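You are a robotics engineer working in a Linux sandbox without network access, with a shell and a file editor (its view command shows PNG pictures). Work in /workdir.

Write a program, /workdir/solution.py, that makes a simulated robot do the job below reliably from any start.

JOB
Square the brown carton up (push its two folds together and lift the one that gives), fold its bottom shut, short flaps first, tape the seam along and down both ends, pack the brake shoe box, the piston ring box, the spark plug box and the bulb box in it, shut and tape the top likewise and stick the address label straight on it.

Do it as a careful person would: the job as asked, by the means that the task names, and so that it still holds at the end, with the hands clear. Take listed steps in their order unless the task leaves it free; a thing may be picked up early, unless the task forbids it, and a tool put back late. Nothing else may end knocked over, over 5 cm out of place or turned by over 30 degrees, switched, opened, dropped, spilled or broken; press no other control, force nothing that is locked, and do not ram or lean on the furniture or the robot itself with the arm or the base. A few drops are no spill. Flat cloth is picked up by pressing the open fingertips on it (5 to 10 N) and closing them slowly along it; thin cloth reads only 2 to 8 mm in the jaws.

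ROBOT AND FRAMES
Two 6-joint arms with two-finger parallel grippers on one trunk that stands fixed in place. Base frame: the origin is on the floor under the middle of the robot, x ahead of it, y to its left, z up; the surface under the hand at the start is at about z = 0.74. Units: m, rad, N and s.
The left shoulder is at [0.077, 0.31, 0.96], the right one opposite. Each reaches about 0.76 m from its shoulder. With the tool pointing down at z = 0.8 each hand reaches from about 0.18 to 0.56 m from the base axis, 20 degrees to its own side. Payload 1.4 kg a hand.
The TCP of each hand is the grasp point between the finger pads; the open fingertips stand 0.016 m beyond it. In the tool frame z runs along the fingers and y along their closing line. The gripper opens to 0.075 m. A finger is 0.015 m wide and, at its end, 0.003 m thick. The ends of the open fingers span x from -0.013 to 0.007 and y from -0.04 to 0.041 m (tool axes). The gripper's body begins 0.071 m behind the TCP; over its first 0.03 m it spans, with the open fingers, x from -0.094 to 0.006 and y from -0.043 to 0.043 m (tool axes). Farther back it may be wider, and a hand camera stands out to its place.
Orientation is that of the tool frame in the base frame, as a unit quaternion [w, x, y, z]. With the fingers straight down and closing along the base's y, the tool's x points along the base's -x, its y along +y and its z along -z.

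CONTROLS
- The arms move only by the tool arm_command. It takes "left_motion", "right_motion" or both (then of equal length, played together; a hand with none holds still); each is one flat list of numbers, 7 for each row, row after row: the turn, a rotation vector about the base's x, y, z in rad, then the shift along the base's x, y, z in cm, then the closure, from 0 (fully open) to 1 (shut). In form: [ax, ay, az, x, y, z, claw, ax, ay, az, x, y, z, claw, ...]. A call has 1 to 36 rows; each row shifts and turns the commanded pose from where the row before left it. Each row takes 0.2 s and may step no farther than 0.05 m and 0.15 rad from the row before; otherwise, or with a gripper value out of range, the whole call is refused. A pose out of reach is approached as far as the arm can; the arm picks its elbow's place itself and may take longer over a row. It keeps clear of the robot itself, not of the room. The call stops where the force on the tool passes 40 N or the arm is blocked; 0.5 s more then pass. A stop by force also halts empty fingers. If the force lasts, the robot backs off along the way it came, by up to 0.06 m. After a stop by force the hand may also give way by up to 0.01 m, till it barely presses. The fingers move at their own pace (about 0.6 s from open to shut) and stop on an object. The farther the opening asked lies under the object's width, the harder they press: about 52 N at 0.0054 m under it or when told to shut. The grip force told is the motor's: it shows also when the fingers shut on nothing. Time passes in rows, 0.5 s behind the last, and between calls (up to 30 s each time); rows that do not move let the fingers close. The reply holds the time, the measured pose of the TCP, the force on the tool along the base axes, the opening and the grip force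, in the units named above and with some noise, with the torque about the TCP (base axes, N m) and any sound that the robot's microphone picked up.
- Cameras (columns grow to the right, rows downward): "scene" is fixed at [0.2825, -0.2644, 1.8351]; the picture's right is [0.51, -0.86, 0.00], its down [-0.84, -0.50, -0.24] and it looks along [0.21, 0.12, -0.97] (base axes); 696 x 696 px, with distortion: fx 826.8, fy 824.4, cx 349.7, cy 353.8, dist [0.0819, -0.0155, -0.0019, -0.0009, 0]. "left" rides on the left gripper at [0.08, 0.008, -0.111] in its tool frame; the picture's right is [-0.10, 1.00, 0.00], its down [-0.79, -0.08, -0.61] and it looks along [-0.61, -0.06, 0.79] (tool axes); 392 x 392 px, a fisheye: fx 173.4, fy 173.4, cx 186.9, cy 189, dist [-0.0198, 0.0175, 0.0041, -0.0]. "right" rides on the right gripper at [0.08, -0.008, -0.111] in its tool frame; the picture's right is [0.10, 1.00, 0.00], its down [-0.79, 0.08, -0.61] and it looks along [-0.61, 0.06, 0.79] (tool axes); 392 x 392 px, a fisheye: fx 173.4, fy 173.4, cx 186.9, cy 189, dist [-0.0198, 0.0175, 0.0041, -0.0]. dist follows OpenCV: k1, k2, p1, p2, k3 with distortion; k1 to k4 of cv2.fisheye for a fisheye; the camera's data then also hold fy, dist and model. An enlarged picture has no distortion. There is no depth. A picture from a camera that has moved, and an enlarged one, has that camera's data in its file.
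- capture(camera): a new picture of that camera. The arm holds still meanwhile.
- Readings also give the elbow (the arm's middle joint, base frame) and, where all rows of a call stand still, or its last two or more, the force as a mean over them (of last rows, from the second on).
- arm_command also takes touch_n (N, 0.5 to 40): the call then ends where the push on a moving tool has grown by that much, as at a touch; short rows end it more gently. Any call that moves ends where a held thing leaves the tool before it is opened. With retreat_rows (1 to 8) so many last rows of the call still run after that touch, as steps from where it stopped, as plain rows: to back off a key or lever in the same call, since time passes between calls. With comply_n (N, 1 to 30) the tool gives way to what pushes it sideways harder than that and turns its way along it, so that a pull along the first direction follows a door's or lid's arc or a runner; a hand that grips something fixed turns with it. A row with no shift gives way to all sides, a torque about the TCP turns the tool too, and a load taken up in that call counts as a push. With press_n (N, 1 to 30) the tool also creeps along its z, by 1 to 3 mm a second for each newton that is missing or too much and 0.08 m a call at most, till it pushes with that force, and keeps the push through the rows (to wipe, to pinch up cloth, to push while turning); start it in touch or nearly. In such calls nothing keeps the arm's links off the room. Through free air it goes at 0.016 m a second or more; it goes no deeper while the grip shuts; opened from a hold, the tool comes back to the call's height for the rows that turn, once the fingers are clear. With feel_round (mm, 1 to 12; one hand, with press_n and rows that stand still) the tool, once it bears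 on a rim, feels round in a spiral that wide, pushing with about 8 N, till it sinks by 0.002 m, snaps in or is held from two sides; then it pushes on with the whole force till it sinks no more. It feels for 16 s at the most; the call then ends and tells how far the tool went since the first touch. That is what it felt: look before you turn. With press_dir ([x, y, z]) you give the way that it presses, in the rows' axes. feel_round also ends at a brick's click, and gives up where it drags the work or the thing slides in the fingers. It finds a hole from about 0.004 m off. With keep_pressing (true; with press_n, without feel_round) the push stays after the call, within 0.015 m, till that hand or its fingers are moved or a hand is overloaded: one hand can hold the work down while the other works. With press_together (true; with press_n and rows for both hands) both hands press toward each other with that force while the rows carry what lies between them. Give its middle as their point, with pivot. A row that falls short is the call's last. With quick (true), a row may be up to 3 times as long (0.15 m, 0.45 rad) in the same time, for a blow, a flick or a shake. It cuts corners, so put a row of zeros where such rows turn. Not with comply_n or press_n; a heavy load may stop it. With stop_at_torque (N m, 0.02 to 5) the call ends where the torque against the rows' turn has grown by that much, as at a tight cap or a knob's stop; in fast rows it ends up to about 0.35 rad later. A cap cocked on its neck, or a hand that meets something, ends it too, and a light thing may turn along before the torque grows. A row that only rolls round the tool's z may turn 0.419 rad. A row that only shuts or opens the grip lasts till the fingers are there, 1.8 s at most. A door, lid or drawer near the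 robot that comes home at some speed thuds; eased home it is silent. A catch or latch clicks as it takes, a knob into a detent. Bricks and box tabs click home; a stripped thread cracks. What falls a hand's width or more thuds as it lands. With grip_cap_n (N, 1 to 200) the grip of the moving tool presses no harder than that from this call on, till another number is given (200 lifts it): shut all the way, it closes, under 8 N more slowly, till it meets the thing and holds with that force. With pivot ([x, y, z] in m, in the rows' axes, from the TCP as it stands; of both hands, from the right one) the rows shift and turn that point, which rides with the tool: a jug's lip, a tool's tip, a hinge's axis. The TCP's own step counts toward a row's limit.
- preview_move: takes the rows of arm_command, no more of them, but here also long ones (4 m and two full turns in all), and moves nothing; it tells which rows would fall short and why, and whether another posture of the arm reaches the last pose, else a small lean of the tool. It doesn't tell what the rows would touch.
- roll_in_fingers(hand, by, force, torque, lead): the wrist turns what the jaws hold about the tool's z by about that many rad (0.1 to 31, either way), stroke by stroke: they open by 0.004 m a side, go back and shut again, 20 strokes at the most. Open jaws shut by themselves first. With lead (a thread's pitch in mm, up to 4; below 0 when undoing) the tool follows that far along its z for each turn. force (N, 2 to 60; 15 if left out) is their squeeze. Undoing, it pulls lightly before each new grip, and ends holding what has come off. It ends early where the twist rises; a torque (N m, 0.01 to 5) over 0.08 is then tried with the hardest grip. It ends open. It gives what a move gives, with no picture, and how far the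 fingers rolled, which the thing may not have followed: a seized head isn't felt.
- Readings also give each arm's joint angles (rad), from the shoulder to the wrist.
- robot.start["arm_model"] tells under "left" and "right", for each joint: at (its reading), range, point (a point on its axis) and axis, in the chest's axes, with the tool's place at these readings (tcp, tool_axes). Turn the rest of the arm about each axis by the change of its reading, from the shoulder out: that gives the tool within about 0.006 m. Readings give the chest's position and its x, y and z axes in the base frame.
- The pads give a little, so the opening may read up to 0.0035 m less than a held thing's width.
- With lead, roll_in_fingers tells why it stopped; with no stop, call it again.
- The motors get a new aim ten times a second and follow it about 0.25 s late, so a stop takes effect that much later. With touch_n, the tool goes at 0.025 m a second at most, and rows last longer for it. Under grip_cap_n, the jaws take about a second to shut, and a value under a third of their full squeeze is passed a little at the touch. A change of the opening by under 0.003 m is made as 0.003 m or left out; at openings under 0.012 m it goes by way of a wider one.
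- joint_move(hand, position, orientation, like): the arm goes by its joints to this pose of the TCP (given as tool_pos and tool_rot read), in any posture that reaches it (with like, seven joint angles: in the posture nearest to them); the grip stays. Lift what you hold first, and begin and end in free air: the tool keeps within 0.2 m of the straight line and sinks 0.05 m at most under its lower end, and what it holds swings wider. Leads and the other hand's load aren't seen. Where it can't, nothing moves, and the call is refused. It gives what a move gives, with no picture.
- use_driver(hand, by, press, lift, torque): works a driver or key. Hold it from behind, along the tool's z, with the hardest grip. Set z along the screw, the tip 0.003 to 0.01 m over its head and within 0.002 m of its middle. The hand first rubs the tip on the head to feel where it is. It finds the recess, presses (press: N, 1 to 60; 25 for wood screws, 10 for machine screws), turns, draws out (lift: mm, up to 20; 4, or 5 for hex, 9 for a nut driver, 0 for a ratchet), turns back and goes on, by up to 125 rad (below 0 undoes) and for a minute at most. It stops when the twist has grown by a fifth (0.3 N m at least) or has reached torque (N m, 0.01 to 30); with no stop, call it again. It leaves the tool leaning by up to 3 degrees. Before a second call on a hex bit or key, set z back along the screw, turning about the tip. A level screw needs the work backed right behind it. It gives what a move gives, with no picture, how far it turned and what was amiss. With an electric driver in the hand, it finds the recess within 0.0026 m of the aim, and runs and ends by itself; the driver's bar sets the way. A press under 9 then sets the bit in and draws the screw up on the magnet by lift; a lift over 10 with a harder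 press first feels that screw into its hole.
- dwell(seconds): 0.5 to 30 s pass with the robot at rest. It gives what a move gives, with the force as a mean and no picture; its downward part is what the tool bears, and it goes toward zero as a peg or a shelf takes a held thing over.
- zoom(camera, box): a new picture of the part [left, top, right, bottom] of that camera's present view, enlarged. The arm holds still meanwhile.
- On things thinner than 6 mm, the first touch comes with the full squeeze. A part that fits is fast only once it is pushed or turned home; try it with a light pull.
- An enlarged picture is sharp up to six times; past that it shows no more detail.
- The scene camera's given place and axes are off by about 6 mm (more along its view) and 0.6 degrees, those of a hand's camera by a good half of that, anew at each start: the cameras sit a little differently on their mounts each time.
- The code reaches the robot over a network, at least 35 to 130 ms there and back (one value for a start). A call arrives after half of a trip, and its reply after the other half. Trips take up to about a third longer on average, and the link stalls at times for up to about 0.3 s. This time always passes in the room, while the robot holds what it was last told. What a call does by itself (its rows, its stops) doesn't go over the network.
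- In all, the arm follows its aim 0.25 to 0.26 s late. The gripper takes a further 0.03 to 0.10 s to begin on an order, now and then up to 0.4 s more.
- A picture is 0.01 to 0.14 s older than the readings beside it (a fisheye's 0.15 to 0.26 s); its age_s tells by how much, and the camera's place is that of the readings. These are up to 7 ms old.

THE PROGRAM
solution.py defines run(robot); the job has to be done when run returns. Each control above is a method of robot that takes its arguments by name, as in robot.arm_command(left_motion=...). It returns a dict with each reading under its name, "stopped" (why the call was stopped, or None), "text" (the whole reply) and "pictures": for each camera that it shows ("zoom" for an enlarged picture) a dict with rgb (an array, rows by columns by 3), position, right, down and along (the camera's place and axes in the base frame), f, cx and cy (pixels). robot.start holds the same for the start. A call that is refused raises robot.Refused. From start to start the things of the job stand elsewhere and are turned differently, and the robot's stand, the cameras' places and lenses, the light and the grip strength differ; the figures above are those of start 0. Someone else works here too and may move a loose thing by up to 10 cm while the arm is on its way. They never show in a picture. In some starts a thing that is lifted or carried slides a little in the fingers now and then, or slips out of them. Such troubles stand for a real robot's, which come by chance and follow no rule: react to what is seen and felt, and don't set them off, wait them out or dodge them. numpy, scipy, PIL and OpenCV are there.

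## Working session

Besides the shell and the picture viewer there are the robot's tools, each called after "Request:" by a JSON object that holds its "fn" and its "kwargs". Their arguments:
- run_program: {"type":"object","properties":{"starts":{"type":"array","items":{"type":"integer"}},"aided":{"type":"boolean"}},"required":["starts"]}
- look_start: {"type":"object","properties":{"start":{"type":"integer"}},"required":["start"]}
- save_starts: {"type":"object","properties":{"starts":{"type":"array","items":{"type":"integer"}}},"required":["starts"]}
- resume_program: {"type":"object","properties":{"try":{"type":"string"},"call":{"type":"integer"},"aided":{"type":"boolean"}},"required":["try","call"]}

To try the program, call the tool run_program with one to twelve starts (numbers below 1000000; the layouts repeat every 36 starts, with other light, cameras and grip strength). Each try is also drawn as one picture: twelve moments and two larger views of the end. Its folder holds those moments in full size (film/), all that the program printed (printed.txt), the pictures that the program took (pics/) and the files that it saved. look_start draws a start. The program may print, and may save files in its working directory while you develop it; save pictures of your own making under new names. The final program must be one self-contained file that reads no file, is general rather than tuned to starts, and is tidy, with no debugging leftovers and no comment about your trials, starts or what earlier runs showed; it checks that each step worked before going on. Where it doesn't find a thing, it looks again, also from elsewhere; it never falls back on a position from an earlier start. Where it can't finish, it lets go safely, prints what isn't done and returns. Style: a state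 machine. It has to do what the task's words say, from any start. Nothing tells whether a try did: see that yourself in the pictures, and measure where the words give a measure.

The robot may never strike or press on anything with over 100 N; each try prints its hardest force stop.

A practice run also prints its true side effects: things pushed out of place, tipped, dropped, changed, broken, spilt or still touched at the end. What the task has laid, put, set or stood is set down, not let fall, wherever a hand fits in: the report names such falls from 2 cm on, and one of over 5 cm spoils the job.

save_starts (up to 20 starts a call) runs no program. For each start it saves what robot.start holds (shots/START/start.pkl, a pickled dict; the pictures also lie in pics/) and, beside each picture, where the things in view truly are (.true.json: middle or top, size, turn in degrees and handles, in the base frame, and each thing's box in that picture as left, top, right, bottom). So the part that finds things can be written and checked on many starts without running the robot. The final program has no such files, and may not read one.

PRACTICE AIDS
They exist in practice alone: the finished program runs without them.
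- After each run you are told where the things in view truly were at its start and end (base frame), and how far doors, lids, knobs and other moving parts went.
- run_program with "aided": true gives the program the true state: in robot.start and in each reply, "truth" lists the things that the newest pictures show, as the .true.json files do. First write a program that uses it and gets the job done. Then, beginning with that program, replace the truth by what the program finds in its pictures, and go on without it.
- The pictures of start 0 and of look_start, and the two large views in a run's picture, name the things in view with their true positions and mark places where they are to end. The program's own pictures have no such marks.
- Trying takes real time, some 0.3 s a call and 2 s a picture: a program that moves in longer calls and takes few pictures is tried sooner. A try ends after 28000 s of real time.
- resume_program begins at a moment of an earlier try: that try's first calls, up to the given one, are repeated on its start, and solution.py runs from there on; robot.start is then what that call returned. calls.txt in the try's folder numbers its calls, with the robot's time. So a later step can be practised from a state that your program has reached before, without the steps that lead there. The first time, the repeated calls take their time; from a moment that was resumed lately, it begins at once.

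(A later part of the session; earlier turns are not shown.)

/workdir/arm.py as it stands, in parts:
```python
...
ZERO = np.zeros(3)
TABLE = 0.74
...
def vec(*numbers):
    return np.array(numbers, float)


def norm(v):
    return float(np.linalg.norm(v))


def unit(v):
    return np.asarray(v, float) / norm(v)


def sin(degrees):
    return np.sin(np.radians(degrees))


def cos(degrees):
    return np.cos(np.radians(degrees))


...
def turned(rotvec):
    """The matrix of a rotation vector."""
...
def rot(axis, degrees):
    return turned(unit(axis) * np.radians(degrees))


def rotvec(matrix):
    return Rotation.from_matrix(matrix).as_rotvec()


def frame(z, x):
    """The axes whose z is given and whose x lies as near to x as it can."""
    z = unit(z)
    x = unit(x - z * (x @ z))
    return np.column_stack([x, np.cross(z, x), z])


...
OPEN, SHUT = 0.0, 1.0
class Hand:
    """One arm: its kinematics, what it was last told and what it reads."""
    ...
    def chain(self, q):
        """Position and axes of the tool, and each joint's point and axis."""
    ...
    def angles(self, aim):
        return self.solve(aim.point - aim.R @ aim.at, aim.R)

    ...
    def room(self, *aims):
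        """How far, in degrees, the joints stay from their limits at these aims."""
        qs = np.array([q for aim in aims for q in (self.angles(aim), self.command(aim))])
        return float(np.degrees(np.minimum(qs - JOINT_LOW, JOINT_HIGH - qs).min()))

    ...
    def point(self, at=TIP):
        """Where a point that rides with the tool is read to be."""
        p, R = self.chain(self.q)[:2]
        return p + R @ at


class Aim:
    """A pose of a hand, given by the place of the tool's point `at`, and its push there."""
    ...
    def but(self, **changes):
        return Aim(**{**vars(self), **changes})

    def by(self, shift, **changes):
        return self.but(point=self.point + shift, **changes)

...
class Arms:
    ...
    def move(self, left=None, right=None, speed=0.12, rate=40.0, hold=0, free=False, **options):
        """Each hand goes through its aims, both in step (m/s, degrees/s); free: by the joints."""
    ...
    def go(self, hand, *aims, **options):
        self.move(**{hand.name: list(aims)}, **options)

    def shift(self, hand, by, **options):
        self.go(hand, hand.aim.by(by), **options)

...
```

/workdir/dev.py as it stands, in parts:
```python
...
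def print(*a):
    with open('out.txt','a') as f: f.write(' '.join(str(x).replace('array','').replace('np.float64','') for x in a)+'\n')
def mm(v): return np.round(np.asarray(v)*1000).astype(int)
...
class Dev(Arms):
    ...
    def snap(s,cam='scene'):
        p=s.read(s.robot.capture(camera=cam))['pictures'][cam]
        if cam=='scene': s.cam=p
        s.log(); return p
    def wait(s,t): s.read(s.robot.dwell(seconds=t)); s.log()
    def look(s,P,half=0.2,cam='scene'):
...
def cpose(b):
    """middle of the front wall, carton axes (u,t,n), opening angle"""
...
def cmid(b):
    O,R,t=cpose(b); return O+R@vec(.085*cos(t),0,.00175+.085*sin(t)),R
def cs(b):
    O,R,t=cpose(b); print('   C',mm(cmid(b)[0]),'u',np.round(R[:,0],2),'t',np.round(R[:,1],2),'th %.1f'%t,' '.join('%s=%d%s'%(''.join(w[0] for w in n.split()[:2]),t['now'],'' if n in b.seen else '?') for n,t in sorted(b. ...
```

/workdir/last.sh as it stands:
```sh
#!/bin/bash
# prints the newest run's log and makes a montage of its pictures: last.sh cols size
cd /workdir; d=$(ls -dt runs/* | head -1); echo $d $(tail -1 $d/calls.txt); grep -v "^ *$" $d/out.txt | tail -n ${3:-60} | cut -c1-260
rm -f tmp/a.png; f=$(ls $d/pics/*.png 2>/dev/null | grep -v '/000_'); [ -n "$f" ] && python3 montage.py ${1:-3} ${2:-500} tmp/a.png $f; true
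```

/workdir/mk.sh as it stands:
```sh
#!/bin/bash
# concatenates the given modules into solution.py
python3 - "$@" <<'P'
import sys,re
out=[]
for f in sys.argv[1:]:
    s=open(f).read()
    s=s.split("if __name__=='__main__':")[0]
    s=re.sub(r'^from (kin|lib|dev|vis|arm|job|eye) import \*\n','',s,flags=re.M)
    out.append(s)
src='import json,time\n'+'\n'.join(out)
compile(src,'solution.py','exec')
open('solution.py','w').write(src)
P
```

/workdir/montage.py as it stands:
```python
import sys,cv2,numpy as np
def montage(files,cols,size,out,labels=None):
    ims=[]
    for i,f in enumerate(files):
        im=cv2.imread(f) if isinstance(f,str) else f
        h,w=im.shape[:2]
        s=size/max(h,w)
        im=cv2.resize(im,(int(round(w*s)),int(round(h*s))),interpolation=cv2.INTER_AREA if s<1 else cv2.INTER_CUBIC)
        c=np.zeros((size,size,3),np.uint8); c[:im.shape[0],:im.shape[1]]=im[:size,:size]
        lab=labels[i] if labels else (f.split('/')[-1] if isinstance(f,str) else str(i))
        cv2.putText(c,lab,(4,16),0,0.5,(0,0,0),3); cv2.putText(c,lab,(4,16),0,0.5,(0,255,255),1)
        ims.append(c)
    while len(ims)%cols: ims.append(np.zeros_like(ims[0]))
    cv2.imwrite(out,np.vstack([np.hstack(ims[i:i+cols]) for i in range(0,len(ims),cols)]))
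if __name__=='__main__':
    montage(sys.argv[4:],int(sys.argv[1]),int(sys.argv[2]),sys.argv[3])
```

View /workdir/tmp/a.png

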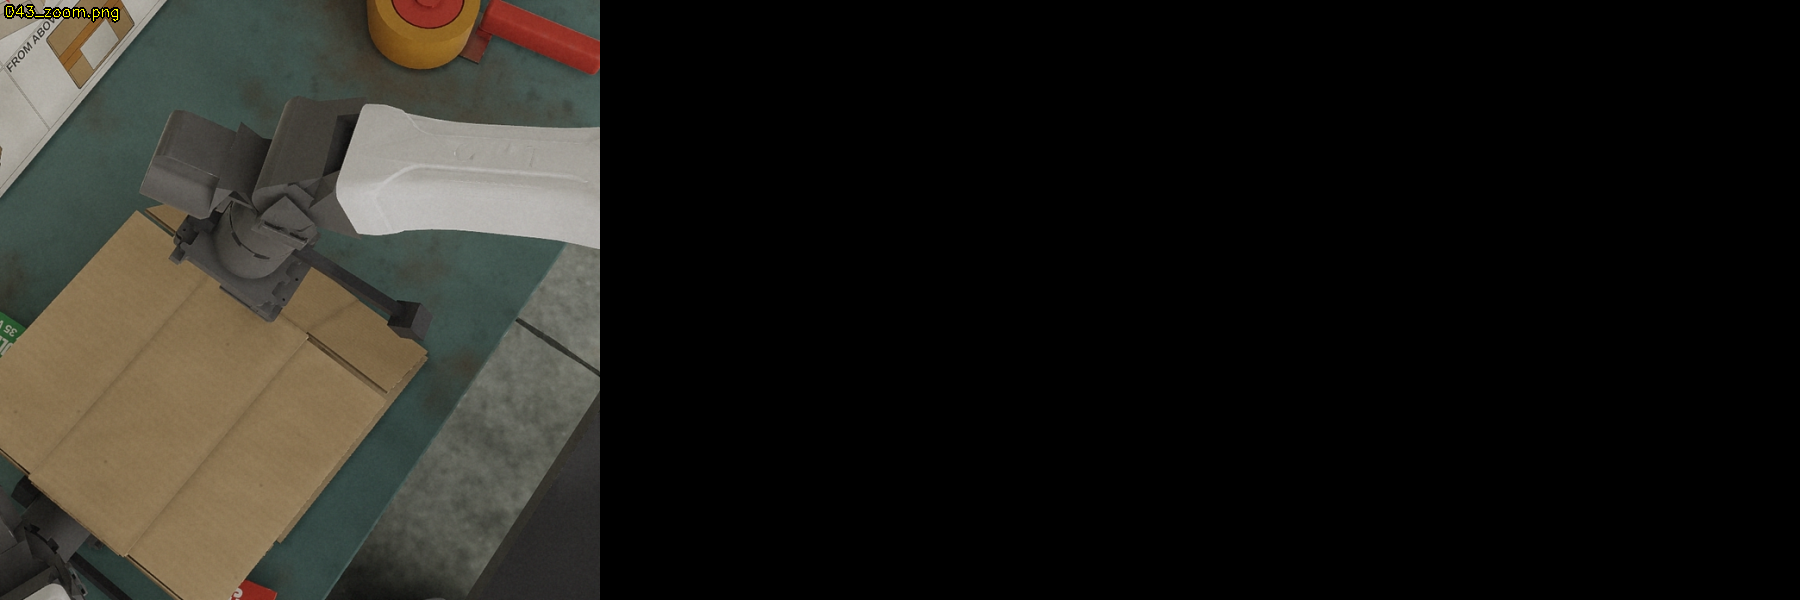

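```bash
cd /workdir; cat > exp.py <<'E'
from dev import *
@guard
def run(b):
    O,R,t=cpose(b); u,w,_=R.T; u=unit(u*[1,1,0]); O[2]=TABLE
    def th(): return b.T['left wall']['now'],b.T['brown carton']['centre']
    l,r=b.left.aim,b.right.aim
    fl=l.push*[1,1,0]-0.4*7*Z*0
    b.move([l.by(0.012*Z,push=fl+2*Z),l.by(0.012*Z+0.11*u,push=fl+2*Z),l.by(0.11*u)],[r.by(0.012*Z),r.by(0.012*Z+0.11*u),r.by(0.11*u)],speed=0.06); cs(b)
    O=O+0.11*u; A=O-0.121*u; B=O+0.12*u
    def at(t,f):
        c=B+0.168*(cos(t)*u+sin(t)*Z)+0.004*(sin(t)*u-cos(t)*Z); return r.but(point=c,push=f)
    b.go(b.right,*[at(t,4*unit(-u-Z)) for t in (75,90,105,115)],speed=0.06); print(th())
    b.go(b.left,b.left.aim.by(-0.01*u+0.005*Z,push=ZERO),b.left.aim.by(-0.16*u+0.09*Z,push=ZERO)); print(th())
    for t in (130,145,160): b.go(b.right,at(t,-2*Z),speed=0.06); print(th())
    b.wait(5); b.look(O,0.3)
    for t in (145,130,115,100,90,80,70): b.go(b.right,at(t,ZERO),speed=0.06); print(th())
    b.shift(b.right,0.05*u+0.08*Z); o=[]
    for s in (0.5,2,8,16): b.wait(s); o.append(th()[0])
    print(o); cs(b)
E
./mk.sh arm.py dev.py exp.py
```

```text
(no output)
```

Request:
{"fn": "resume_program", "kwargs": {"try": "022_start20", "call": 11, "aided": true}}

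```text
start 20: the program ran to its end; ended at 78 s after 20 calls; force stops 0; side effects: none; picture: runs/024_start20/film.png
truly, at the start (base frame, m): brown carton middle [0.45, -0.165, 0.742], turned -90.0 degrees; brake shoe box middle [0.313, 0.063, 0.758], turned -77.0 degrees; brown carton inside top [0.405, -0.165, 0.828], turned -90.0 degrees; piston ring box middle [0.407, 0.212, 0.75], turned 168.0 degrees; spark plug box middle [0.509, 0.239, 0.752], turned 155.0 degrees; bulb box middle [0.638, -0.043, 0.759], turned 2.0 degrees; address label middle [0.635, 0.15, 0.815], turned -90.0 degrees; brown carton front bottom flap middle [0.356, -0.165, 0.742], turned to 0.0 degrees (shut 90.0, open 0.0); brown carton left bottom flap middle [0.36, -0.13, 0.749], turned to 0.0 degrees (shut 90.0, open 0.0); brown carton left wall middle [0.45, -0.13, 0.749], turned to 2.0 degrees (shut 90.0, open 0.0); brown carton back bottom flap middle [0.356, -0.335, 0.752], turned to 0.0 degrees (shut 90.0, open 0.0); brown carton back wall middle [0.45, -0.335, 0.752], turned to 178.0 degrees (shut 90.0, open 0.0); brown carton left top flap middle [0.54, -0.13, 0.749], turned to 0.0 degrees (shut 90.0, open 0.0); brown carton front top flap middle [0.544, -0.165, 0.742], turned to 0.0 degrees (shut 90.0, open 0.0); brown carton back top flap middle [0.544, -0.335, 0.752], turned to 0.0 degrees (shut 90.0, open 0.0); label feeder middle [0.661, 0.15, 0.777], turned -90.0 degrees
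truly, at the end (base frame, m): brown carton middle [0.448, -0.188, 0.742], turned -93.0 degrees; brake shoe box middle [0.313, 0.063, 0.758], turned -77.0 degrees; brown carton inside top [0.403, -0.185, 0.828], turned -93.0 degrees; piston ring box middle [0.407, 0.212, 0.75], turned 168.0 degrees; spark plug box middle [0.509, 0.239, 0.752], turned 155.0 degrees; bulb box middle [0.638, -0.043, 0.759], turned 2.0 degrees; address label middle [0.635, 0.15, 0.815], turned -90.0 degrees; brown carton left wall middle [0.455, -0.063, 0.829], turned to 92.1 degrees (shut 90.0, open 0.0); brown carton left bottom flap middle [0.365, -0.057, 0.829], turned to -0.0 degrees (shut 90.0, open 0.0); brown carton left top flap middle [0.545, -0.069, 0.829], turned to 0.6 degrees (shut 90.0, open 0.0); brown carton back wall middle [0.448, -0.181, 0.915], turned to 87.9 degrees (shut 90.0, open 0.0); brown carton back bottom flap middle [0.354, -0.176, 0.915], turned to 0.0 degrees (shut 90.0, open 0.0); brown carton front bottom flap middle [0.354, -0.182, 0.742], turned to 0.1 degrees (shut 90.0, open 0.0); brown carton back top flap middle [0.542, -0.187, 0.915], turned to 0.0 degrees (shut 90.0, open 0.0); red tape gun middle [0.484, -0.596, 0.769], turned 10.0 degrees; label feeder middle [0.661, 0.15, 0.777], turned -90.0 degrees
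truly, parts that move: brown carton front bottom flap turns from 90 (shut) to 0 (open) degrees: 0 at the start, 0 to 0.1 on the way, 0.1 at the end; brown carton left bottom flap turns from 90 (shut) to 0 (open) degrees: 0 at the start, 0 to 0 on the way, -0 at the end; brown carton left wall turns from 90 (shut) to 0 (open) degrees: 2 at the start, 2 to 135 on the way, 92.1 at the end; brown carton back bottom flap turns from 90 (shut) to 0 (open) degrees: 0 at the start, 0 to 0 on the way, 0 at the end; brown carton back wall turns from 90 (shut) to 0 (open) degrees: 178 at the start, 45 to 178 on the way, 87.9 at the end; brown carton left top flap turns from 90 (shut) to 0 (open) degrees: 0 at the start, 0 to 0.7 on the way, 0.6 at the end; brown carton front top flap turns from 90 (shut) to 0 (open) degrees: 0 at the start, 0 to 0.1 on the way, 0.1 at the end; brown carton back top flap turns from 90 (shut) to 0 (open) degrees: 0 at the start, 0 to 0 on the way, 0 at the end
```

```bash
cd /workdir; ./last.sh 1 500
```

```text
runs/024_start20 31 77.9 s dwell
#12 | l [ 441 -163  739] e[ -9 -12  -1] r[ 0 -1 -1] F[-5  7 10] | r [ 441 -444  887] e[-8 39 -5] r[8 2 1] F[ 0 -1  5]
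   C [ 446 -301  827] u [-0.01 -1.   -0.  ] t [ 1.   -0.01 -0.  ] th 76.9  
#13 | r [ 441 -323  886] e[-8  4 -8] r[1 3 1] F[ 5 -4  1]
(119.9, [0.446, -0.282, 0.75])
#14 | l [456  10 826] e[ 5  1 -3] r[1 0 1] F[ 5 -1 -2]
(114.8, [0.446, -0.262, 0.742])
#15 | r [ 445 -294  870] e[-4 -4 -2] r[0 1 0] F[-1 -1  3]
(125.0, [0.446, -0.258, 0.742])
#16 | r [ 448 -270  842] e[ -1 -10   3] r[-2  0  0] F[ 0 -2  4]
(135.0, [0.447, -0.245, 0.742])
#17 | r [ 451 -258  809] e[  2 -20   8] r[-4 -1 -1] F[ 1 -5  8]
(135.0, [0.449, -0.2, 0.742])
#20 | r [ 450 -261  838] e[ 1 -1 -2] r[0 0 0] F[ 0  0 -2]
(119.8, [0.447, -0.188, 0.742])
#21 | r [ 449 -289  869] e[ 0  0 -2] r[0 0 0] F[-1  1 -2]
(102.1, [0.448, -0.188, 0.742])
#22 | r [ 448 -326  892] e[-1  1 -2] r[0 0 0] F[ 0 -1 -4]
(92.9, [0.448, -0.188, 0.742])
#23 | r [ 448 -369  906] e[0 0 0] r[0 0 0] F[-5  2 -2]
(92.1, [0.448, -0.188, 0.742])
#24 | r [ 448 -398  909] e[0 1 1] r[0 0 0] F[-5  3 -1]
(92.1, [0.448, -0.188, 0.742])
#25 | r [ 446 -427  906] e[-2  1  1] r[0 0 0] F[-7  3 -2]
(92.1, [0.448, -0.188, 0.742])
#26 | r [ 447 -455  898] e[0 1 1] r[0 0 0] F[-5  3 -1]
(92.1, [0.448, -0.188, 0.742])
#27 | r [ 452 -509  981] e[ 5 -3  4] r[-1 -2  0] F[-6  3 -3]
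[92.1, 92.1, 92.1, 92.1]
   C [ 448 -184  829] u [-0.06 -1.    0.  ] t [ 1.   -0.06  0.  ] th 92.1  
```

```bash
cd /workdir; cat > s1.py <<'E'
from arm import *
np.set_printoptions(precision=2,suppress=True,linewidth=170)
L,Rt=Hand('left'),Hand('right')
def aims(h,c,half,al,sg,ph0,span,yaw=0,f=7):
    e=-h.side*Y; out=[]
    for k in np.linspace(0,1,7):
        ph=ph0+k*span; r=cos(ph)*X-sin(ph)*Z; W=rot(Z,yaw)
        R=W@frame(cos(al)*e+sin(al)*r,sg*(sin(al)*e-cos(al)*r))
        out.append(Aim(vec(*c,0.9)-half*W@e,R,push=f*W@e))
    return out
for span in (90,180):
  for half in (0.124,):
    for c in ((0.36,-0.15),(0.45,-0.15),(0.52,-0.15),(0.36,0),(0.45,0),(0.52,0)):
        s=''
        for h in (L,Rt):
            best=max((h.room(*aims(h,c,half,al,sg,p0,span)),al,sg,p0) for al in (10,20,30,40) for sg in (1,-1) for p0 in range(-100,70,10))
            s+=' %s room %.0f al %d sg %d ph0 %d'%(h.name,*best)
        print(span,c,s)
for h in (L,Rt):
    for sg in (1,-1):
        print(h.name,sg,[np.round(np.degrees(h.angles(a))).astype(int).tolist() for a in aims(h,(0.45,-0.1),0.124,30,sg,0,90)[::3]])
E
python3 s1.py
```

```text
90 (0.36, -0.15)  left room 24 al 40 sg -1 ph0 30 right room 4 al 40 sg 1 ph0 10
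90 (0.45, -0.15)  left room 22 al 40 sg -1 ph0 20 right room 1 al 30 sg 1 ph0 0
90 (0.52, -0.15)  left room 18 al 20 sg -1 ph0 20 right room -3 al 40 sg 1 ph0 0
90 (0.36, 0)  left room 19 al 30 sg 1 ph0 30 right room 19 al 30 sg 1 ph0 30
90 (0.45, 0)  left room 19 al 30 sg 1 ph0 20 right room 19 al 30 sg 1 ph0 20
90 (0.52, 0)  left room 19 al 30 sg 1 ph0 10 right room 19 al 30 sg 1 ph0 10
180 (0.36, -0.15)  left room -10 al 10 sg -1 ph0 10 right room -30 al 10 sg 1 ph0 10
180 (0.45, -0.15)  left room 6 al 10 sg -1 ph0 10 right room -49 al 10 sg 1 ph0 10
180 (0.52, -0.15)  left room 4 al 10 sg -1 ph0 -10 right room -56 al 40 sg 1 ph0 -40
180 (0.36, 0)  left room -20 al 10 sg 1 ph0 0 right room -20 al 10 sg 1 ph0 0
180 (0.45, 0)  left room -22 al 10 sg 1 ph0 -20 right room -22 al 10 sg 1 ph0 -20
180 (0.52, 0)  left room -25 al 10 sg 1 ph0 -40 right room -25 al 10 sg 1 ph0 -40
left 1 [[16, 46, 133, -89, 46, 90], [15, 32, 128, -37, 42, 106], [14, 35, 106, 16, 33, 116]]
left -1 [[28, 44, 145, -99, 58, -90], [25, 17, 135, -35, 50, -67], [20, 28, 99, 23, 35, -54]]
right 1 [[-17, 46, 132, -88, 13, 90], [-16, 33, 114, 18, 21, 57], [-15, 46, 86, 72, 33, 62]]
right -1 [[-13, 43, 152, -105, 17, -90], [-11, 13, 130, 10, 23, -111], [-9, 35, 86, 74, 31, -107]]
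```

```bash
cd /workdir; cat >> arm.py <<'E'


# --------------------------------------------------------------------------
# Choosing how to hold a hand
# --------------------------------------------------------------------------
HAND_BALLS = np.array(    # the hand behind its fingertips: x, y, z, radius in tool axes
    [(x, y, z, 0.006) for x in (-0.09, -0.044, 0.002) for y in (-0.039, 0.039) for z in (-0.075, -0.098)]
    + [(-0.05, 0, -0.045, 0.012), (0, 0, -0.045, 0.01), (0.03, 0, -0.125, 0.01), (0.08, 0, -0.111, 0.02),
       (-0.044, 0, -0.125, 0.035), (-0.044, 0, -0.166, 0.038)])


class Block:
    """A box in the room."""

    def __init__(self, centre, size, R=np.eye(3)):
        self.centre, self.size, self.R = np.asarray(centre, float), np.asarray(size, float), R

    def distance(self, points):
        d = abs((points - self.centre) @ self.R) - self.size / 2
        return np.linalg.norm(np.maximum(d, 0), axis=-1) + np.minimum(d.max(-1), 0)

    def moved(self, centre, turn=np.eye(3)):
        return Block(centre, self.size, turn @ self.R)


def clearance(hand, aim, blocks):
    """The least gap between the hand, its wrist and forearm, and the table or the blocks."""
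    p, R, joints, _ = hand.chain(hand.angles(aim))
    balls = np.vstack([p + HAND_BALLS[:, :3] @ R.T, joints[3], (joints[2] + 3 * joints[3]) / 4])
    radii = np.r_[HAND_BALLS[:, 3], 0.04, 0.035]
    return min([(balls[:, 2] - radii).min() - TABLE] + [(b.distance(balls) - radii).min() for b in blocks])


def merit(hand, aims, blocks=(), room=20.0, gap=0.02):
    """1 where joints and hand have all the room asked for, below 0 where they have none.

    blocks is one list for all aims, or a list for each.
    """
    score = min(hand.room(*aims) / room, 1.5)
    if score < -1:
        return score
    lists = blocks if blocks and isinstance(blocks[0], list) else [blocks] * len(aims)
    free = min(min(clearance(hand, aim, b) for aim, b in zip(aims, lists)) / gap, 1.5)
    return min(score, free) + 0.05 * (score + free)


def cone(axis, toward, leans, swings, rolls):
    """Tool axes that lean away from axis, toward a direction swung about it, in several rolls."""
    for lean in leans:
        for swing in swings if lean else swings[:1]:
            side = rot(axis, swing) @ unit(toward - axis * (toward @ axis))
            base = frame(cos(lean) * axis + sin(lean) * side, sin(lean) * axis - cos(lean) * side)
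            for roll in rolls:
                yield base @ rot(Z, roll)
E
cat > exp.py <<'E'
from dev import *
def tumble(b,c,Rc,size,off,turn,goal,squeeze=9):
    """c,Rc,size: carton block; off: pivot from the middle (base axes); turn: rotvec; goal: middle at the end"""
    u=Rc[:,0]*np.sign(-Rc[1,0]); plans={}
    def mid(k):
        T=turned(turn*k); h=abs((T@Rc)[2])@size/2; p=c+(goal-c)*k; p[2]=TABLE+h+0.025; return p,T
    poses=[(c,np.eye(3))]+[mid(k) for k in np.linspace(0,1,7)]; p,T=poses[-1]; poses.append((p-0.025*Z,T))
    blocks=[[Block(p,size,T@Rc)] for p,T in poses]
    for h in b.hands:
        e=u*h.side
        def path(R): return [Aim(p+T@(off-0.1235*e),T@R,SHUT,push=squeeze*T@e) for p,T in poses]
        s,R=max(((merit(h,path(R)[::2],blocks[::2]),R) for R in cone(e,X,(25,40,52),range(-100,101,20),range(0,360,30))),key=lambda x:x[0])
        plans[h]=path(R); print(h.name,'merit %.2f'%s,R[:,2],R[:,0])
    l,r=plans.values()
    pre=[a.by(-0.04*unit(a.push),push=ZERO) for a in (l[0],r[0])]
    b.move(pre[0].by(0.15*Z-0.03*u),pre[1].by(0.15*Z+0.03*u),free=True); b.move(*pre)
    b.move(l[0].but(push=ZERO),r[0].but(push=ZERO),speed=0.05); cs(b)
    b.move(l[0],r[0]); cs(b)
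    for i in (1,3,5,7,8):
        b.move(l[max(i-1,1):i+1],r[max(i-1,1):i+1],speed=0.08,rate=25); cs(b)
    b.move(l[-1].but(push=ZERO),r[-1].but(push=ZERO)); cs(b)
    b.move(*[a.by(-0.05*unit(a.push),push=ZERO) for a in (l[-1],r[-1])]); cs(b)
@guard
def run(b):
    c,Rc=cmid(b); u,t,n=Rc.T
    T=np.column_stack([-Y,-Z,X])@Rc.T
    tumble(b,c,Rc,vec(0.247,0.274,0.177),-0.03*t,rotvec(T),vec(0.45,-0.13,0))
    b.wait(3); cs(b); b.look(vec(0.45,-0.13,0.9),0.3)
E
./mk.sh arm.py dev.py exp.py
```

```text
(no output)
```

Request:
{"fn": "resume_program", "kwargs": {"try": "024_start20", "call": 28, "aided": true}}

```text
start 20: the program ran to its end; ended at 78 s after 13 calls; force stops 0; side effects: none; picture: runs/025_start20/film.png
truly, at the start (base frame, m): brown carton middle [0.45, -0.165, 0.742], turned -90.0 degrees; brake shoe box middle [0.313, 0.063, 0.758], turned -77.0 degrees; brown carton inside top [0.405, -0.165, 0.828], turned -90.0 degrees; piston ring box middle [0.407, 0.212, 0.75], turned 168.0 degrees; spark plug box middle [0.509, 0.239, 0.752], turned 155.0 degrees; bulb box middle [0.638, -0.043, 0.759], turned 2.0 degrees; address label middle [0.635, 0.15, 0.815], turned -90.0 degrees; brown carton front bottom flap middle [0.356, -0.165, 0.742], turned to 0.0 degrees (shut 90.0, open 0.0); brown carton left bottom flap middle [0.36, -0.13, 0.749], turned to 0.0 degrees (shut 90.0, open 0.0); brown carton left wall middle [0.45, -0.13, 0.749], turned to 2.0 degrees (shut 90.0, open 0.0); brown carton back bottom flap middle [0.356, -0.335, 0.752], turned to 0.0 degrees (shut 90.0, open 0.0); brown carton back wall middle [0.45, -0.335, 0.752], turned to 178.0 degrees (shut 90.0, open 0.0); brown carton left top flap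 middle [0.54, -0.13, 0.749], turned to 0.0 degrees (shut 90.0, open 0.0); brown carton front top flap middle [0.544, -0.165, 0.742], turned to 0.0 degrees (shut 90.0, open 0.0); brown carton back top flap middle [0.544, -0.335, 0.752], turned to 0.0 degrees (shut 90.0, open 0.0); label feeder middle [0.661, 0.15, 0.777], turned -90.0 degrees
truly, at the end (base frame, m): brown carton middle [0.409, -0.108, 0.742], turned -83.0 degrees; brake shoe box middle [0.313, 0.063, 0.758], turned -77.0 degrees; brown carton inside top [0.365, -0.113, 0.828], turned -83.0 degrees; piston ring box middle [0.407, 0.212, 0.75], turned 168.0 degrees; spark plug box middle [0.509, 0.239, 0.752], turned 155.0 degrees; bulb box middle [0.638, -0.043, 0.759], turned 2.0 degrees; address label middle [0.635, 0.15, 0.815], turned -90.0 degrees; brown carton right top flap middle [0.519, -0.266, 0.812], turned to -0.0 degrees (shut 90.0, open 0.0); brown carton right wall middle [0.43, -0.277, 0.812], turned to 54.8 degrees (shut 90.0, open 0.0); brown carton back top flap middle [0.514, -0.194, 0.884], turned to 0.1 degrees (shut 90.0, open 0.0); brown carton back wall middle [0.421, -0.205, 0.884], turned to 125.2 degrees (shut 90.0, open 0.0); brown carton left top flap middle [0.49, -0.026, 0.814], turned to 0.5 degrees (shut 90.0, open 0.0); brown carton left wall middle [0.4, -0.036, 0.814], turned to 54.8 degrees (shut 90.0, open 0.0); brown carton right bottom flap middle [0.34, -0.288, 0.812], turned to -0.0 degrees (shut 90.0, open 0.0); brown carton back bottom flap middle [0.328, -0.216, 0.884], turned to 0.2 degrees (shut 90.0, open 0.0); brown carton left bottom flap middle [0.311, -0.047, 0.814], turned to 0.7 degrees (shut 90.0, open 0.0)
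truly, parts that move: brown carton front bottom flap turns from 90 (shut) to 0 (open) degrees: 0 at the start, 0 to 0.1 on the way, 0.1 at the end; brown carton left bottom flap turns from 90 (shut) to 0 (open) degrees: 0 at the start, 0 to 0.7 on the way, 0.7 at the end; brown carton left wall turns from 90 (shut) to 0 (open) degrees: 2 at the start, 2 to 135 on the way, 54.8 at the end; brown carton back bottom flap turns from 90 (shut) to 0 (open) degrees: 0 at the start, 0 to 0.2 on the way, 0.2 at the end; brown carton back wall turns from 90 (shut) to 0 (open) degrees: 178 at the start, 45 to 178 on the way, 125.2 at the end; brown carton left top flap turns from 90 (shut) to 0 (open) degrees: 0 at the start, 0 to 0.7 on the way, 0.5 at the end; brown carton front top flap turns from 90 (shut) to 0 (open) degrees: 0 at the start, 0 to 0.9 on the way, 0.9 at the end; brown carton back top flap turns from 90 (shut) to 0 (open) degrees: 0 at the start, 0 to 0.1 on the way, 0.1 at the end
```

```bash
cd /workdir; ./last.sh 1 500
```

```text
runs/025_start20 41 77.8 s zoom
left merit 0.90 [ 0.269 -0.924 -0.271] [-0.915 -0.158 -0.372]
right merit -0.37 [ 0.776  0.57  -0.27 ] [-0.289  0.701  0.652]
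#29 | l [433  13 978] e[ 4  3 -1] r[0 0 1] F[ 4 -2 -1] | r [ 405 -375  973] e[-1  1 -6] r[-1  1  0] F[ 1 -3  0]
#30 | l [429 -19 830] e[2 0 1] r[0 0 0] F[-2  2  2] | r [ 408 -346  827] e[-1  0 -2] r[0 0 0] F[-2  0  2]
#31 | l [428 -57 832] e[3 3 3] r[0 0 0] F[-4  4  3] | r [ 410 -310  826] e[ 0 -4 -3] r[ 0  0 -1] F[ 0 -4  2]
   C [ 448 -181  829] u [-0.07 -1.   -0.  ] t [ 1.   -0.07  0.  ] th 92.7  
#32 | l [427 -59 833] e[2 1 4] r[0 0 0] F[-2 11  3] | r [ 409 -308  825] e[-2 -2 -4] r[ 0  1 -1] F[ -1 -12   2]
   C [ 448 -181  829] u [-0.07 -1.   -0.  ] t [ 1.   -0.07  0.  ] th 92.3  
#33 | l [422 -59 847] e[-3  1 -6] r[ 0  1 -1] F[ 3  8 -4] | r [ 412 -307  855] e[ 2 -1  1] r[-1 -1 -1] F[  1 -11  -3]
   C [ 447 -180  847] u [-0.04 -1.    0.07] t [ 1.   -0.05 -0.09] th 91.0  
#34 | l [418 -62 934] e[-10 -20   9] r[-2 -3 -3] F[-1 -1 -3] | r [ 409 -263  940] e[-9 25 12] r[ 5 -1  4] F[ 0 -1 -2]
   C [ 414 -131  826] u [ 0.13 -0.99  0.  ] t [0.99 0.13 0.  ] th 75.4  
#35 | l [428 -43 962] e[ -8 -19   8] r[-1 -2 -2] F[-6  0  0] | r [ 424 -242  970] e[-8 30 13] r[6 0 3] F[-4  2 -2]
   C [ 414 -131  826] u [ 0.13 -0.99  0.  ] t [0.99 0.13 0.  ] th 75.4  
  !limit right [ 0.  0.  0. 13.  0.  0.]
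#36 | l [440 -25 937] e[-10 -19   5] r[-1 -2 -2] F[-7  0  0] | r [ 488 -230  932] e[38 23  0] r[  4 -12   1] F[-6  1 -1]
   C [ 414 -131  826] u [ 0.13 -0.99  0.  ] t [0.99 0.13 0.  ] th 75.4  
  !limit right [ 0.  0.  0. 13.  0.  0.]
#37 | l [439 -25 911] e[-11 -18   4] r[-1 -2 -2] F[-4  0  1] | r [ 478 -227  919] e[28 27 12] r[ 5 -9  0] F[ 4 -1  4]
   C [ 414 -130  827] u [ 0.13 -0.99  0.  ] t [0.99 0.13 0.  ] th 76.3  
  !limit right [0. 0. 0. 6. 0. 0.]
#38 | l [451  -6 908] e[1 0 1] r[-1 -1  0] F[-5  0  2] | r [ 477 -250  910] e[27  4  3] r[ 2 -8 -1] F[ 4 -2  5]
   C [ 413 -140  822] u [ 0.12 -0.99  0.  ] t [0.99 0.12 0.  ] th 67.6  
  !limit right [ 0.  0.  0. 13.  0.  0.]
#39 | l [455  44 913] e[5 0 6] r[0 0 1] F[-9 -2  2] | r [ 492 -319  892] e[ 42 -15 -15] r[ -4 -13   0] F[-7  3  0]
   C [ 415 -157  813] u [ 0.12 -0.99  0.  ] t [ 0.99  0.12 -0.  ] th 54.8  
   C [ 415 -157  813] u [ 0.12 -0.99  0.  ] t [ 0.99  0.12 -0.  ] th 54.8  
```

View /workdir/tmp/a.png

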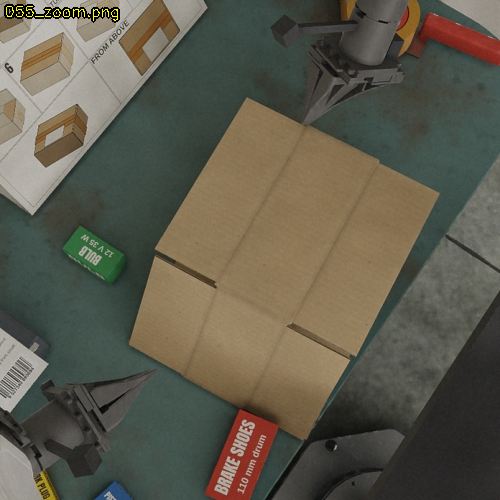

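```bash
cd /workdir; cat > exp.py <<'E'
from dev import *
@guard
def run(b):
    c,Rc=cmid(b); u,t,n=Rc.T
    l,r=b.left.aim,b.right.aim; m=(l.point+r.point)/2
    def at(a,dz,ang,dy=0):
        T=rot(Y,ang); return a.but(point=m+T@(a.point-m)+dz*Z+dy*Y,R=T@a.R,push=T@a.push*0.7)
    for dz,ang in ((0.01,0),(0.02,0),(0.03,0),(0.04,0),(0.05,0),(0.06,0),(0.08,0),(0.1,0),(0.1,10),(0.11,20),(0.12,30),(0.13,45)):
        b.move(at(l,dz,ang),at(r,dz,ang),speed=0.04,rate=20); cs(b)
        c,Rc=cmid(b); print('     rel',[mm((h.point()-c)@Rc) for h in b.hands])
        if dz==0.03: b.snap('left'); b.snap('right')
        if c[2]<0.835 and dz>0.03: break
E
./mk.sh arm.py dev.py exp.py
```

```text
(no output)
```

Request:
{"fn": "resume_program", "kwargs": {"try": "025_start20", "call": 32, "aided": true}}

```text
start 20: the program ran to its end; ended at 76 s after 14 calls; force stops 0; side effects: spares carton left bottom is still touched; spares carton right bottom is still touched; picture: runs/026_start20/film.png
truly, at the start (base frame, m): brown carton middle [0.45, -0.165, 0.742], turned -90.0 degrees; brake shoe box middle [0.313, 0.063, 0.758], turned -77.0 degrees; brown carton inside top [0.405, -0.165, 0.828], turned -90.0 degrees; piston ring box middle [0.407, 0.212, 0.75], turned 168.0 degrees; spark plug box middle [0.509, 0.239, 0.752], turned 155.0 degrees; bulb box middle [0.638, -0.043, 0.759], turned 2.0 degrees; address label middle [0.635, 0.15, 0.815], turned -90.0 degrees; brown carton front bottom flap middle [0.356, -0.165, 0.742], turned to 0.0 degrees (shut 90.0, open 0.0); brown carton left bottom flap middle [0.36, -0.13, 0.749], turned to 0.0 degrees (shut 90.0, open 0.0); brown carton left wall middle [0.45, -0.13, 0.749],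 turned to 2.0 degrees (shut 90.0, open 0.0); brown carton back bottom flap middle [0.356, -0.335, 0.752], turned to 0.0 degrees (shut 90.0, open 0.0); brown carton back wall middle [0.45, -0.335, 0.752], turned to 178.0 degrees (shut 90.0, open 0.0); brown carton left top flap middle [0.54, -0.13, 0.749], turned to 0.0 degrees (shut 90.0, open 0.0); brown carton front top flap middle [0.544, -0.165, 0.742], turned to 0.0 degrees (shut 90.0, open 0.0); brown carton back top flap middle [0.544, -0.335, 0.752], turned to 0.0 degrees (shut 90.0, open 0.0); label feeder middle [0.661, 0.15, 0.777], turned -90.0 degrees
truly, at the end (base frame, m): brown carton middle [0.356, -0.166, 0.869], turned -51.0 degrees; brake shoe box middle [0.313, 0.063, 0.758], turned -77.0 degrees; brown carton inside top [0.407, -0.125, 0.941], turned -51.0 degrees; piston ring box middle [0.407, 0.212, 0.75], turned 168.0 degrees; spark plug box middle [0.509, 0.239, 0.752], turned 155.0 degrees; bulb box middle [0.638, -0.043, 0.759], turned 2.0 degrees; address label middle [0.635, 0.15, 0.815], turned -90.0 degrees; brown carton left bottom flap middle [0.34, -0.092, 0.979], turned to 0.6 degrees (shut 90.0, open 0.0); brown carton left wall middle [0.363, -0.071, 0.894], turned to 51.8 degrees (shut 90.0, open 0.0); brown carton front bottom flap middle [0.331, -0.187, 0.957], turned to 0.1 degrees (shut 90.0, open 0.0); brown carton right bottom flap middle [0.492, -0.28, 0.975], turned to 1.4 degrees (shut 90.0, open 0.0); brown carton back bottom flap middle [0.498, -0.187, 1.003], turned to -0.0 degrees (shut 90.0, open 0.0); brown carton right wall middle [0.515, -0.261, 0.89], turned to 51.8 degrees (shut 90.0, open 0.0); brown carton back wall middle [0.522, -0.166, 0.915], turned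 to 128.2 degrees (shut 90.0, open 0.0); brown carton left top flap middle [0.386, -0.051, 0.81], turned to 0.5 degrees (shut 90.0, open 0.0); brown carton front top flap middle [0.381, -0.144, 0.782], turned to 2.0 degrees (shut 90.0, open 0.0)
truly, parts that move: brown carton front bottom flap turns from 90 (shut) to 0 (open) degrees: 0 at the start, 0 to 0.1 on the way, 0.1 at the end; brown carton left bottom flap turns from 90 (shut) to 0 (open) degrees: 0 at the start, 0 to 0.6 on the way, 0.6 at the end; brown carton left wall turns from 90 (shut) to 0 (open) degrees: 2 at the start, 2 to 92.7 on the way, 51.8 at the end; brown carton back bottom flap turns from 90 (shut) to 0 (open) degrees: 0 at the start, 0 to 0 on the way, -0 at the end; brown carton back wall turns from 90 (shut) to 0 (open) degrees: 178 at the start, 87.3 to 178 on the way, 128.2 at the end; brown carton left top flap turns from 90 (shut) to 0 (open) degrees: 0 at the start, 0 to 0.6 on the way, 0.5 at the end; brown carton front top flap turns from 90 (shut) to 0 (open) degrees: 0 at the start, 0 to 2.1 on the way, 2 at the end; brown carton back top flap turns from 90 (shut) to 0 (open) degrees: 0 at the start, 0 to 0 on the way, 0 at the end
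```

```bash
cd /workdir; ./last.sh 2 400
```

```text
runs/026_start20 46 76.2 s arm_command
no log for resume
#1 | l [416 -70 832] e[-10 -11 -10] r[ 0  0 -1] F[ 2  1 -4] | r [ 395 -285  833] e[-14  23  -3] r[3 1 4] F[ 0 -1 -3]
   C [ 426 -185  856] u [-0.11 -0.95  0.29] t [ 0.99 -0.11 -0.  ] th 49.5  
     rel [([-115,  -22,   10]), ([ 91, -19, -53])]
#2 | l [416 -75 849] e[-11 -16  -3] r[-1 -1 -2] F[ 1  1 -4] | r [ 393 -281  843] e[-16  26  -2] r[3 1 5] F[ 1 -1 -5]
   C [ 437 -183  867] u [ 0.02 -0.94  0.33] t [ 1.   -0.   -0.06] th 50.4  
     rel [([-108,  -21,   17]), ([ 84, -43, -57])]
#3 | l [416 -76 861] e[-10 -18  -2] r[-1 -1 -2] F[ 1  1 -3] | r [ 394 -281  854] e[-15  26  -1] r[3 1 5] F[ 1 -1 -5]
   C [ 440 -182  874] u [ 0.05 -0.94  0.33] t [ 0.99  0.02 -0.1 ] th 50.3  
     rel [([-105,  -20,   21]), ([ 85, -45, -56])]
#6 | l [417 -77 873] e[-10 -18   0] r[-1 -2 -2] F[ 2  0 -2] | r [ 394 -281  864] e[-15  26  -2] r[3 1 5] F[ 2 -2 -3]
   C [ 441 -180  880] u [ 0.09 -0.94  0.33] t [ 0.99  0.04 -0.15] th 50.4  
     rel [([-102,  -20,   25]), ([ 86, -48, -56])]
#7 | l [416 -77 882] e[-10 -18  -1] r[-1 -1 -2] F[-1  1 -3] | r [ 393 -281  874] e[-16  27  -1] r[3 1 5] F[ 1 -2 -4]
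   C [ 441 -179  886] u [ 0.11 -0.94  0.33] t [ 0.98  0.05 -0.2 ] th 50.0  
     rel [([-100,  -18,   27]), ([ 86, -50, -54])]
#8 | l [420 -79 896] e[ -6 -21   3] r[-1 -2 -2] F[-1  2 -3] | r [ 393 -280  885] e[-16  27  -1] r[3 1 5] F[ 1 -1 -4]
   C [ 443 -179  892] u [ 0.14 -0.94  0.32] t [ 0.96  0.05 -0.27] th 49.1  
     rel [([-95, -18,  33]), ([ 86, -51, -53])]
#9 | l [421 -80 918] e[ -6 -21   5] r[-2 -2 -2] F[-1  1 -2] | r [ 392 -279  906] e[-17  28   1] r[4 2 5] F[ 0  0 -3]
   C [ 437 -176  902] u [ 0.16 -0.94  0.3 ] t [ 0.92  0.03 -0.38] th 47.9  
     rel [([-88, -17,  41]), ([ 90, -47, -48])]
#10 | l [420 -80 937] e[ -7 -21   4] r[-2 -2 -2] F[ 0  1 -5] | r [ 395 -281  928] e[-14  27   3] r[3 1 5] F[ 0  1 -4]
   C [ 443 -169  909] u [ 0.33 -0.91  0.26] t [ 0.84  0.16 -0.51] th 49.3  
     rel [([-82, -19,  48]), ([ 90, -68, -48])]
#11 | l [418 -82 942] e[-10 -23  11] r[-2 -3 -2] F[-4  4  1] | r [ 392 -278  932] e[-17  29   5] r[5 0 6] F[ 0  0 -3]
   C [ 436 -172  914] u [ 0.35 -0.89  0.28] t [ 0.83  0.16 -0.53] th 49.2  
     rel [([-79, -16,  53]), ([ 85, -64, -49])]
#12 | l [419 -83 952] e[ -9 -24  12] r[-3 -3 -2] F[-5  3  0] | r [ 393 -280  945] e[-15  28   6] r[ 6 -1  5] F[ 0  0 -3]
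   C [ 441 -171  915] u [ 0.46 -0.86  0.21] t [ 0.71  0.22 -0.67] th 50.0  
     rel [([-78, -21,  55]), ([ 78, -78, -53])]
#13 | l [417 -83 960] e[-10 -25  12] r[-4 -3 -1] F[-5  2  0] | r [ 392 -276  955] e[-17  31   5] r[7 0 4] F[-3  2 -1]
   C [ 436 -166  892] u [ 0.61 -0.79 -0.  ] t [ 0.29  0.23 -0.93] th 51.5 ft=2 rb=1 
     rel [([-77, -50,  58]), ([ 59, -97, -72])]
#14 | l [415 -85 968] e[-12 -26  13] r[-4 -3 -1] F[-6  2  1] | r [ 393 -276  967] e[-16  31   5] r[ 8 -1  2] F[-3  2 -2]
   C [ 439 -166  892] u [ 0.64 -0.77 -0.02] t [ 0.25  0.23 -0.94] th 51.8 ft=2 
     rel [([-79, -59,  56]), ([  54, -107,  -74])]
```

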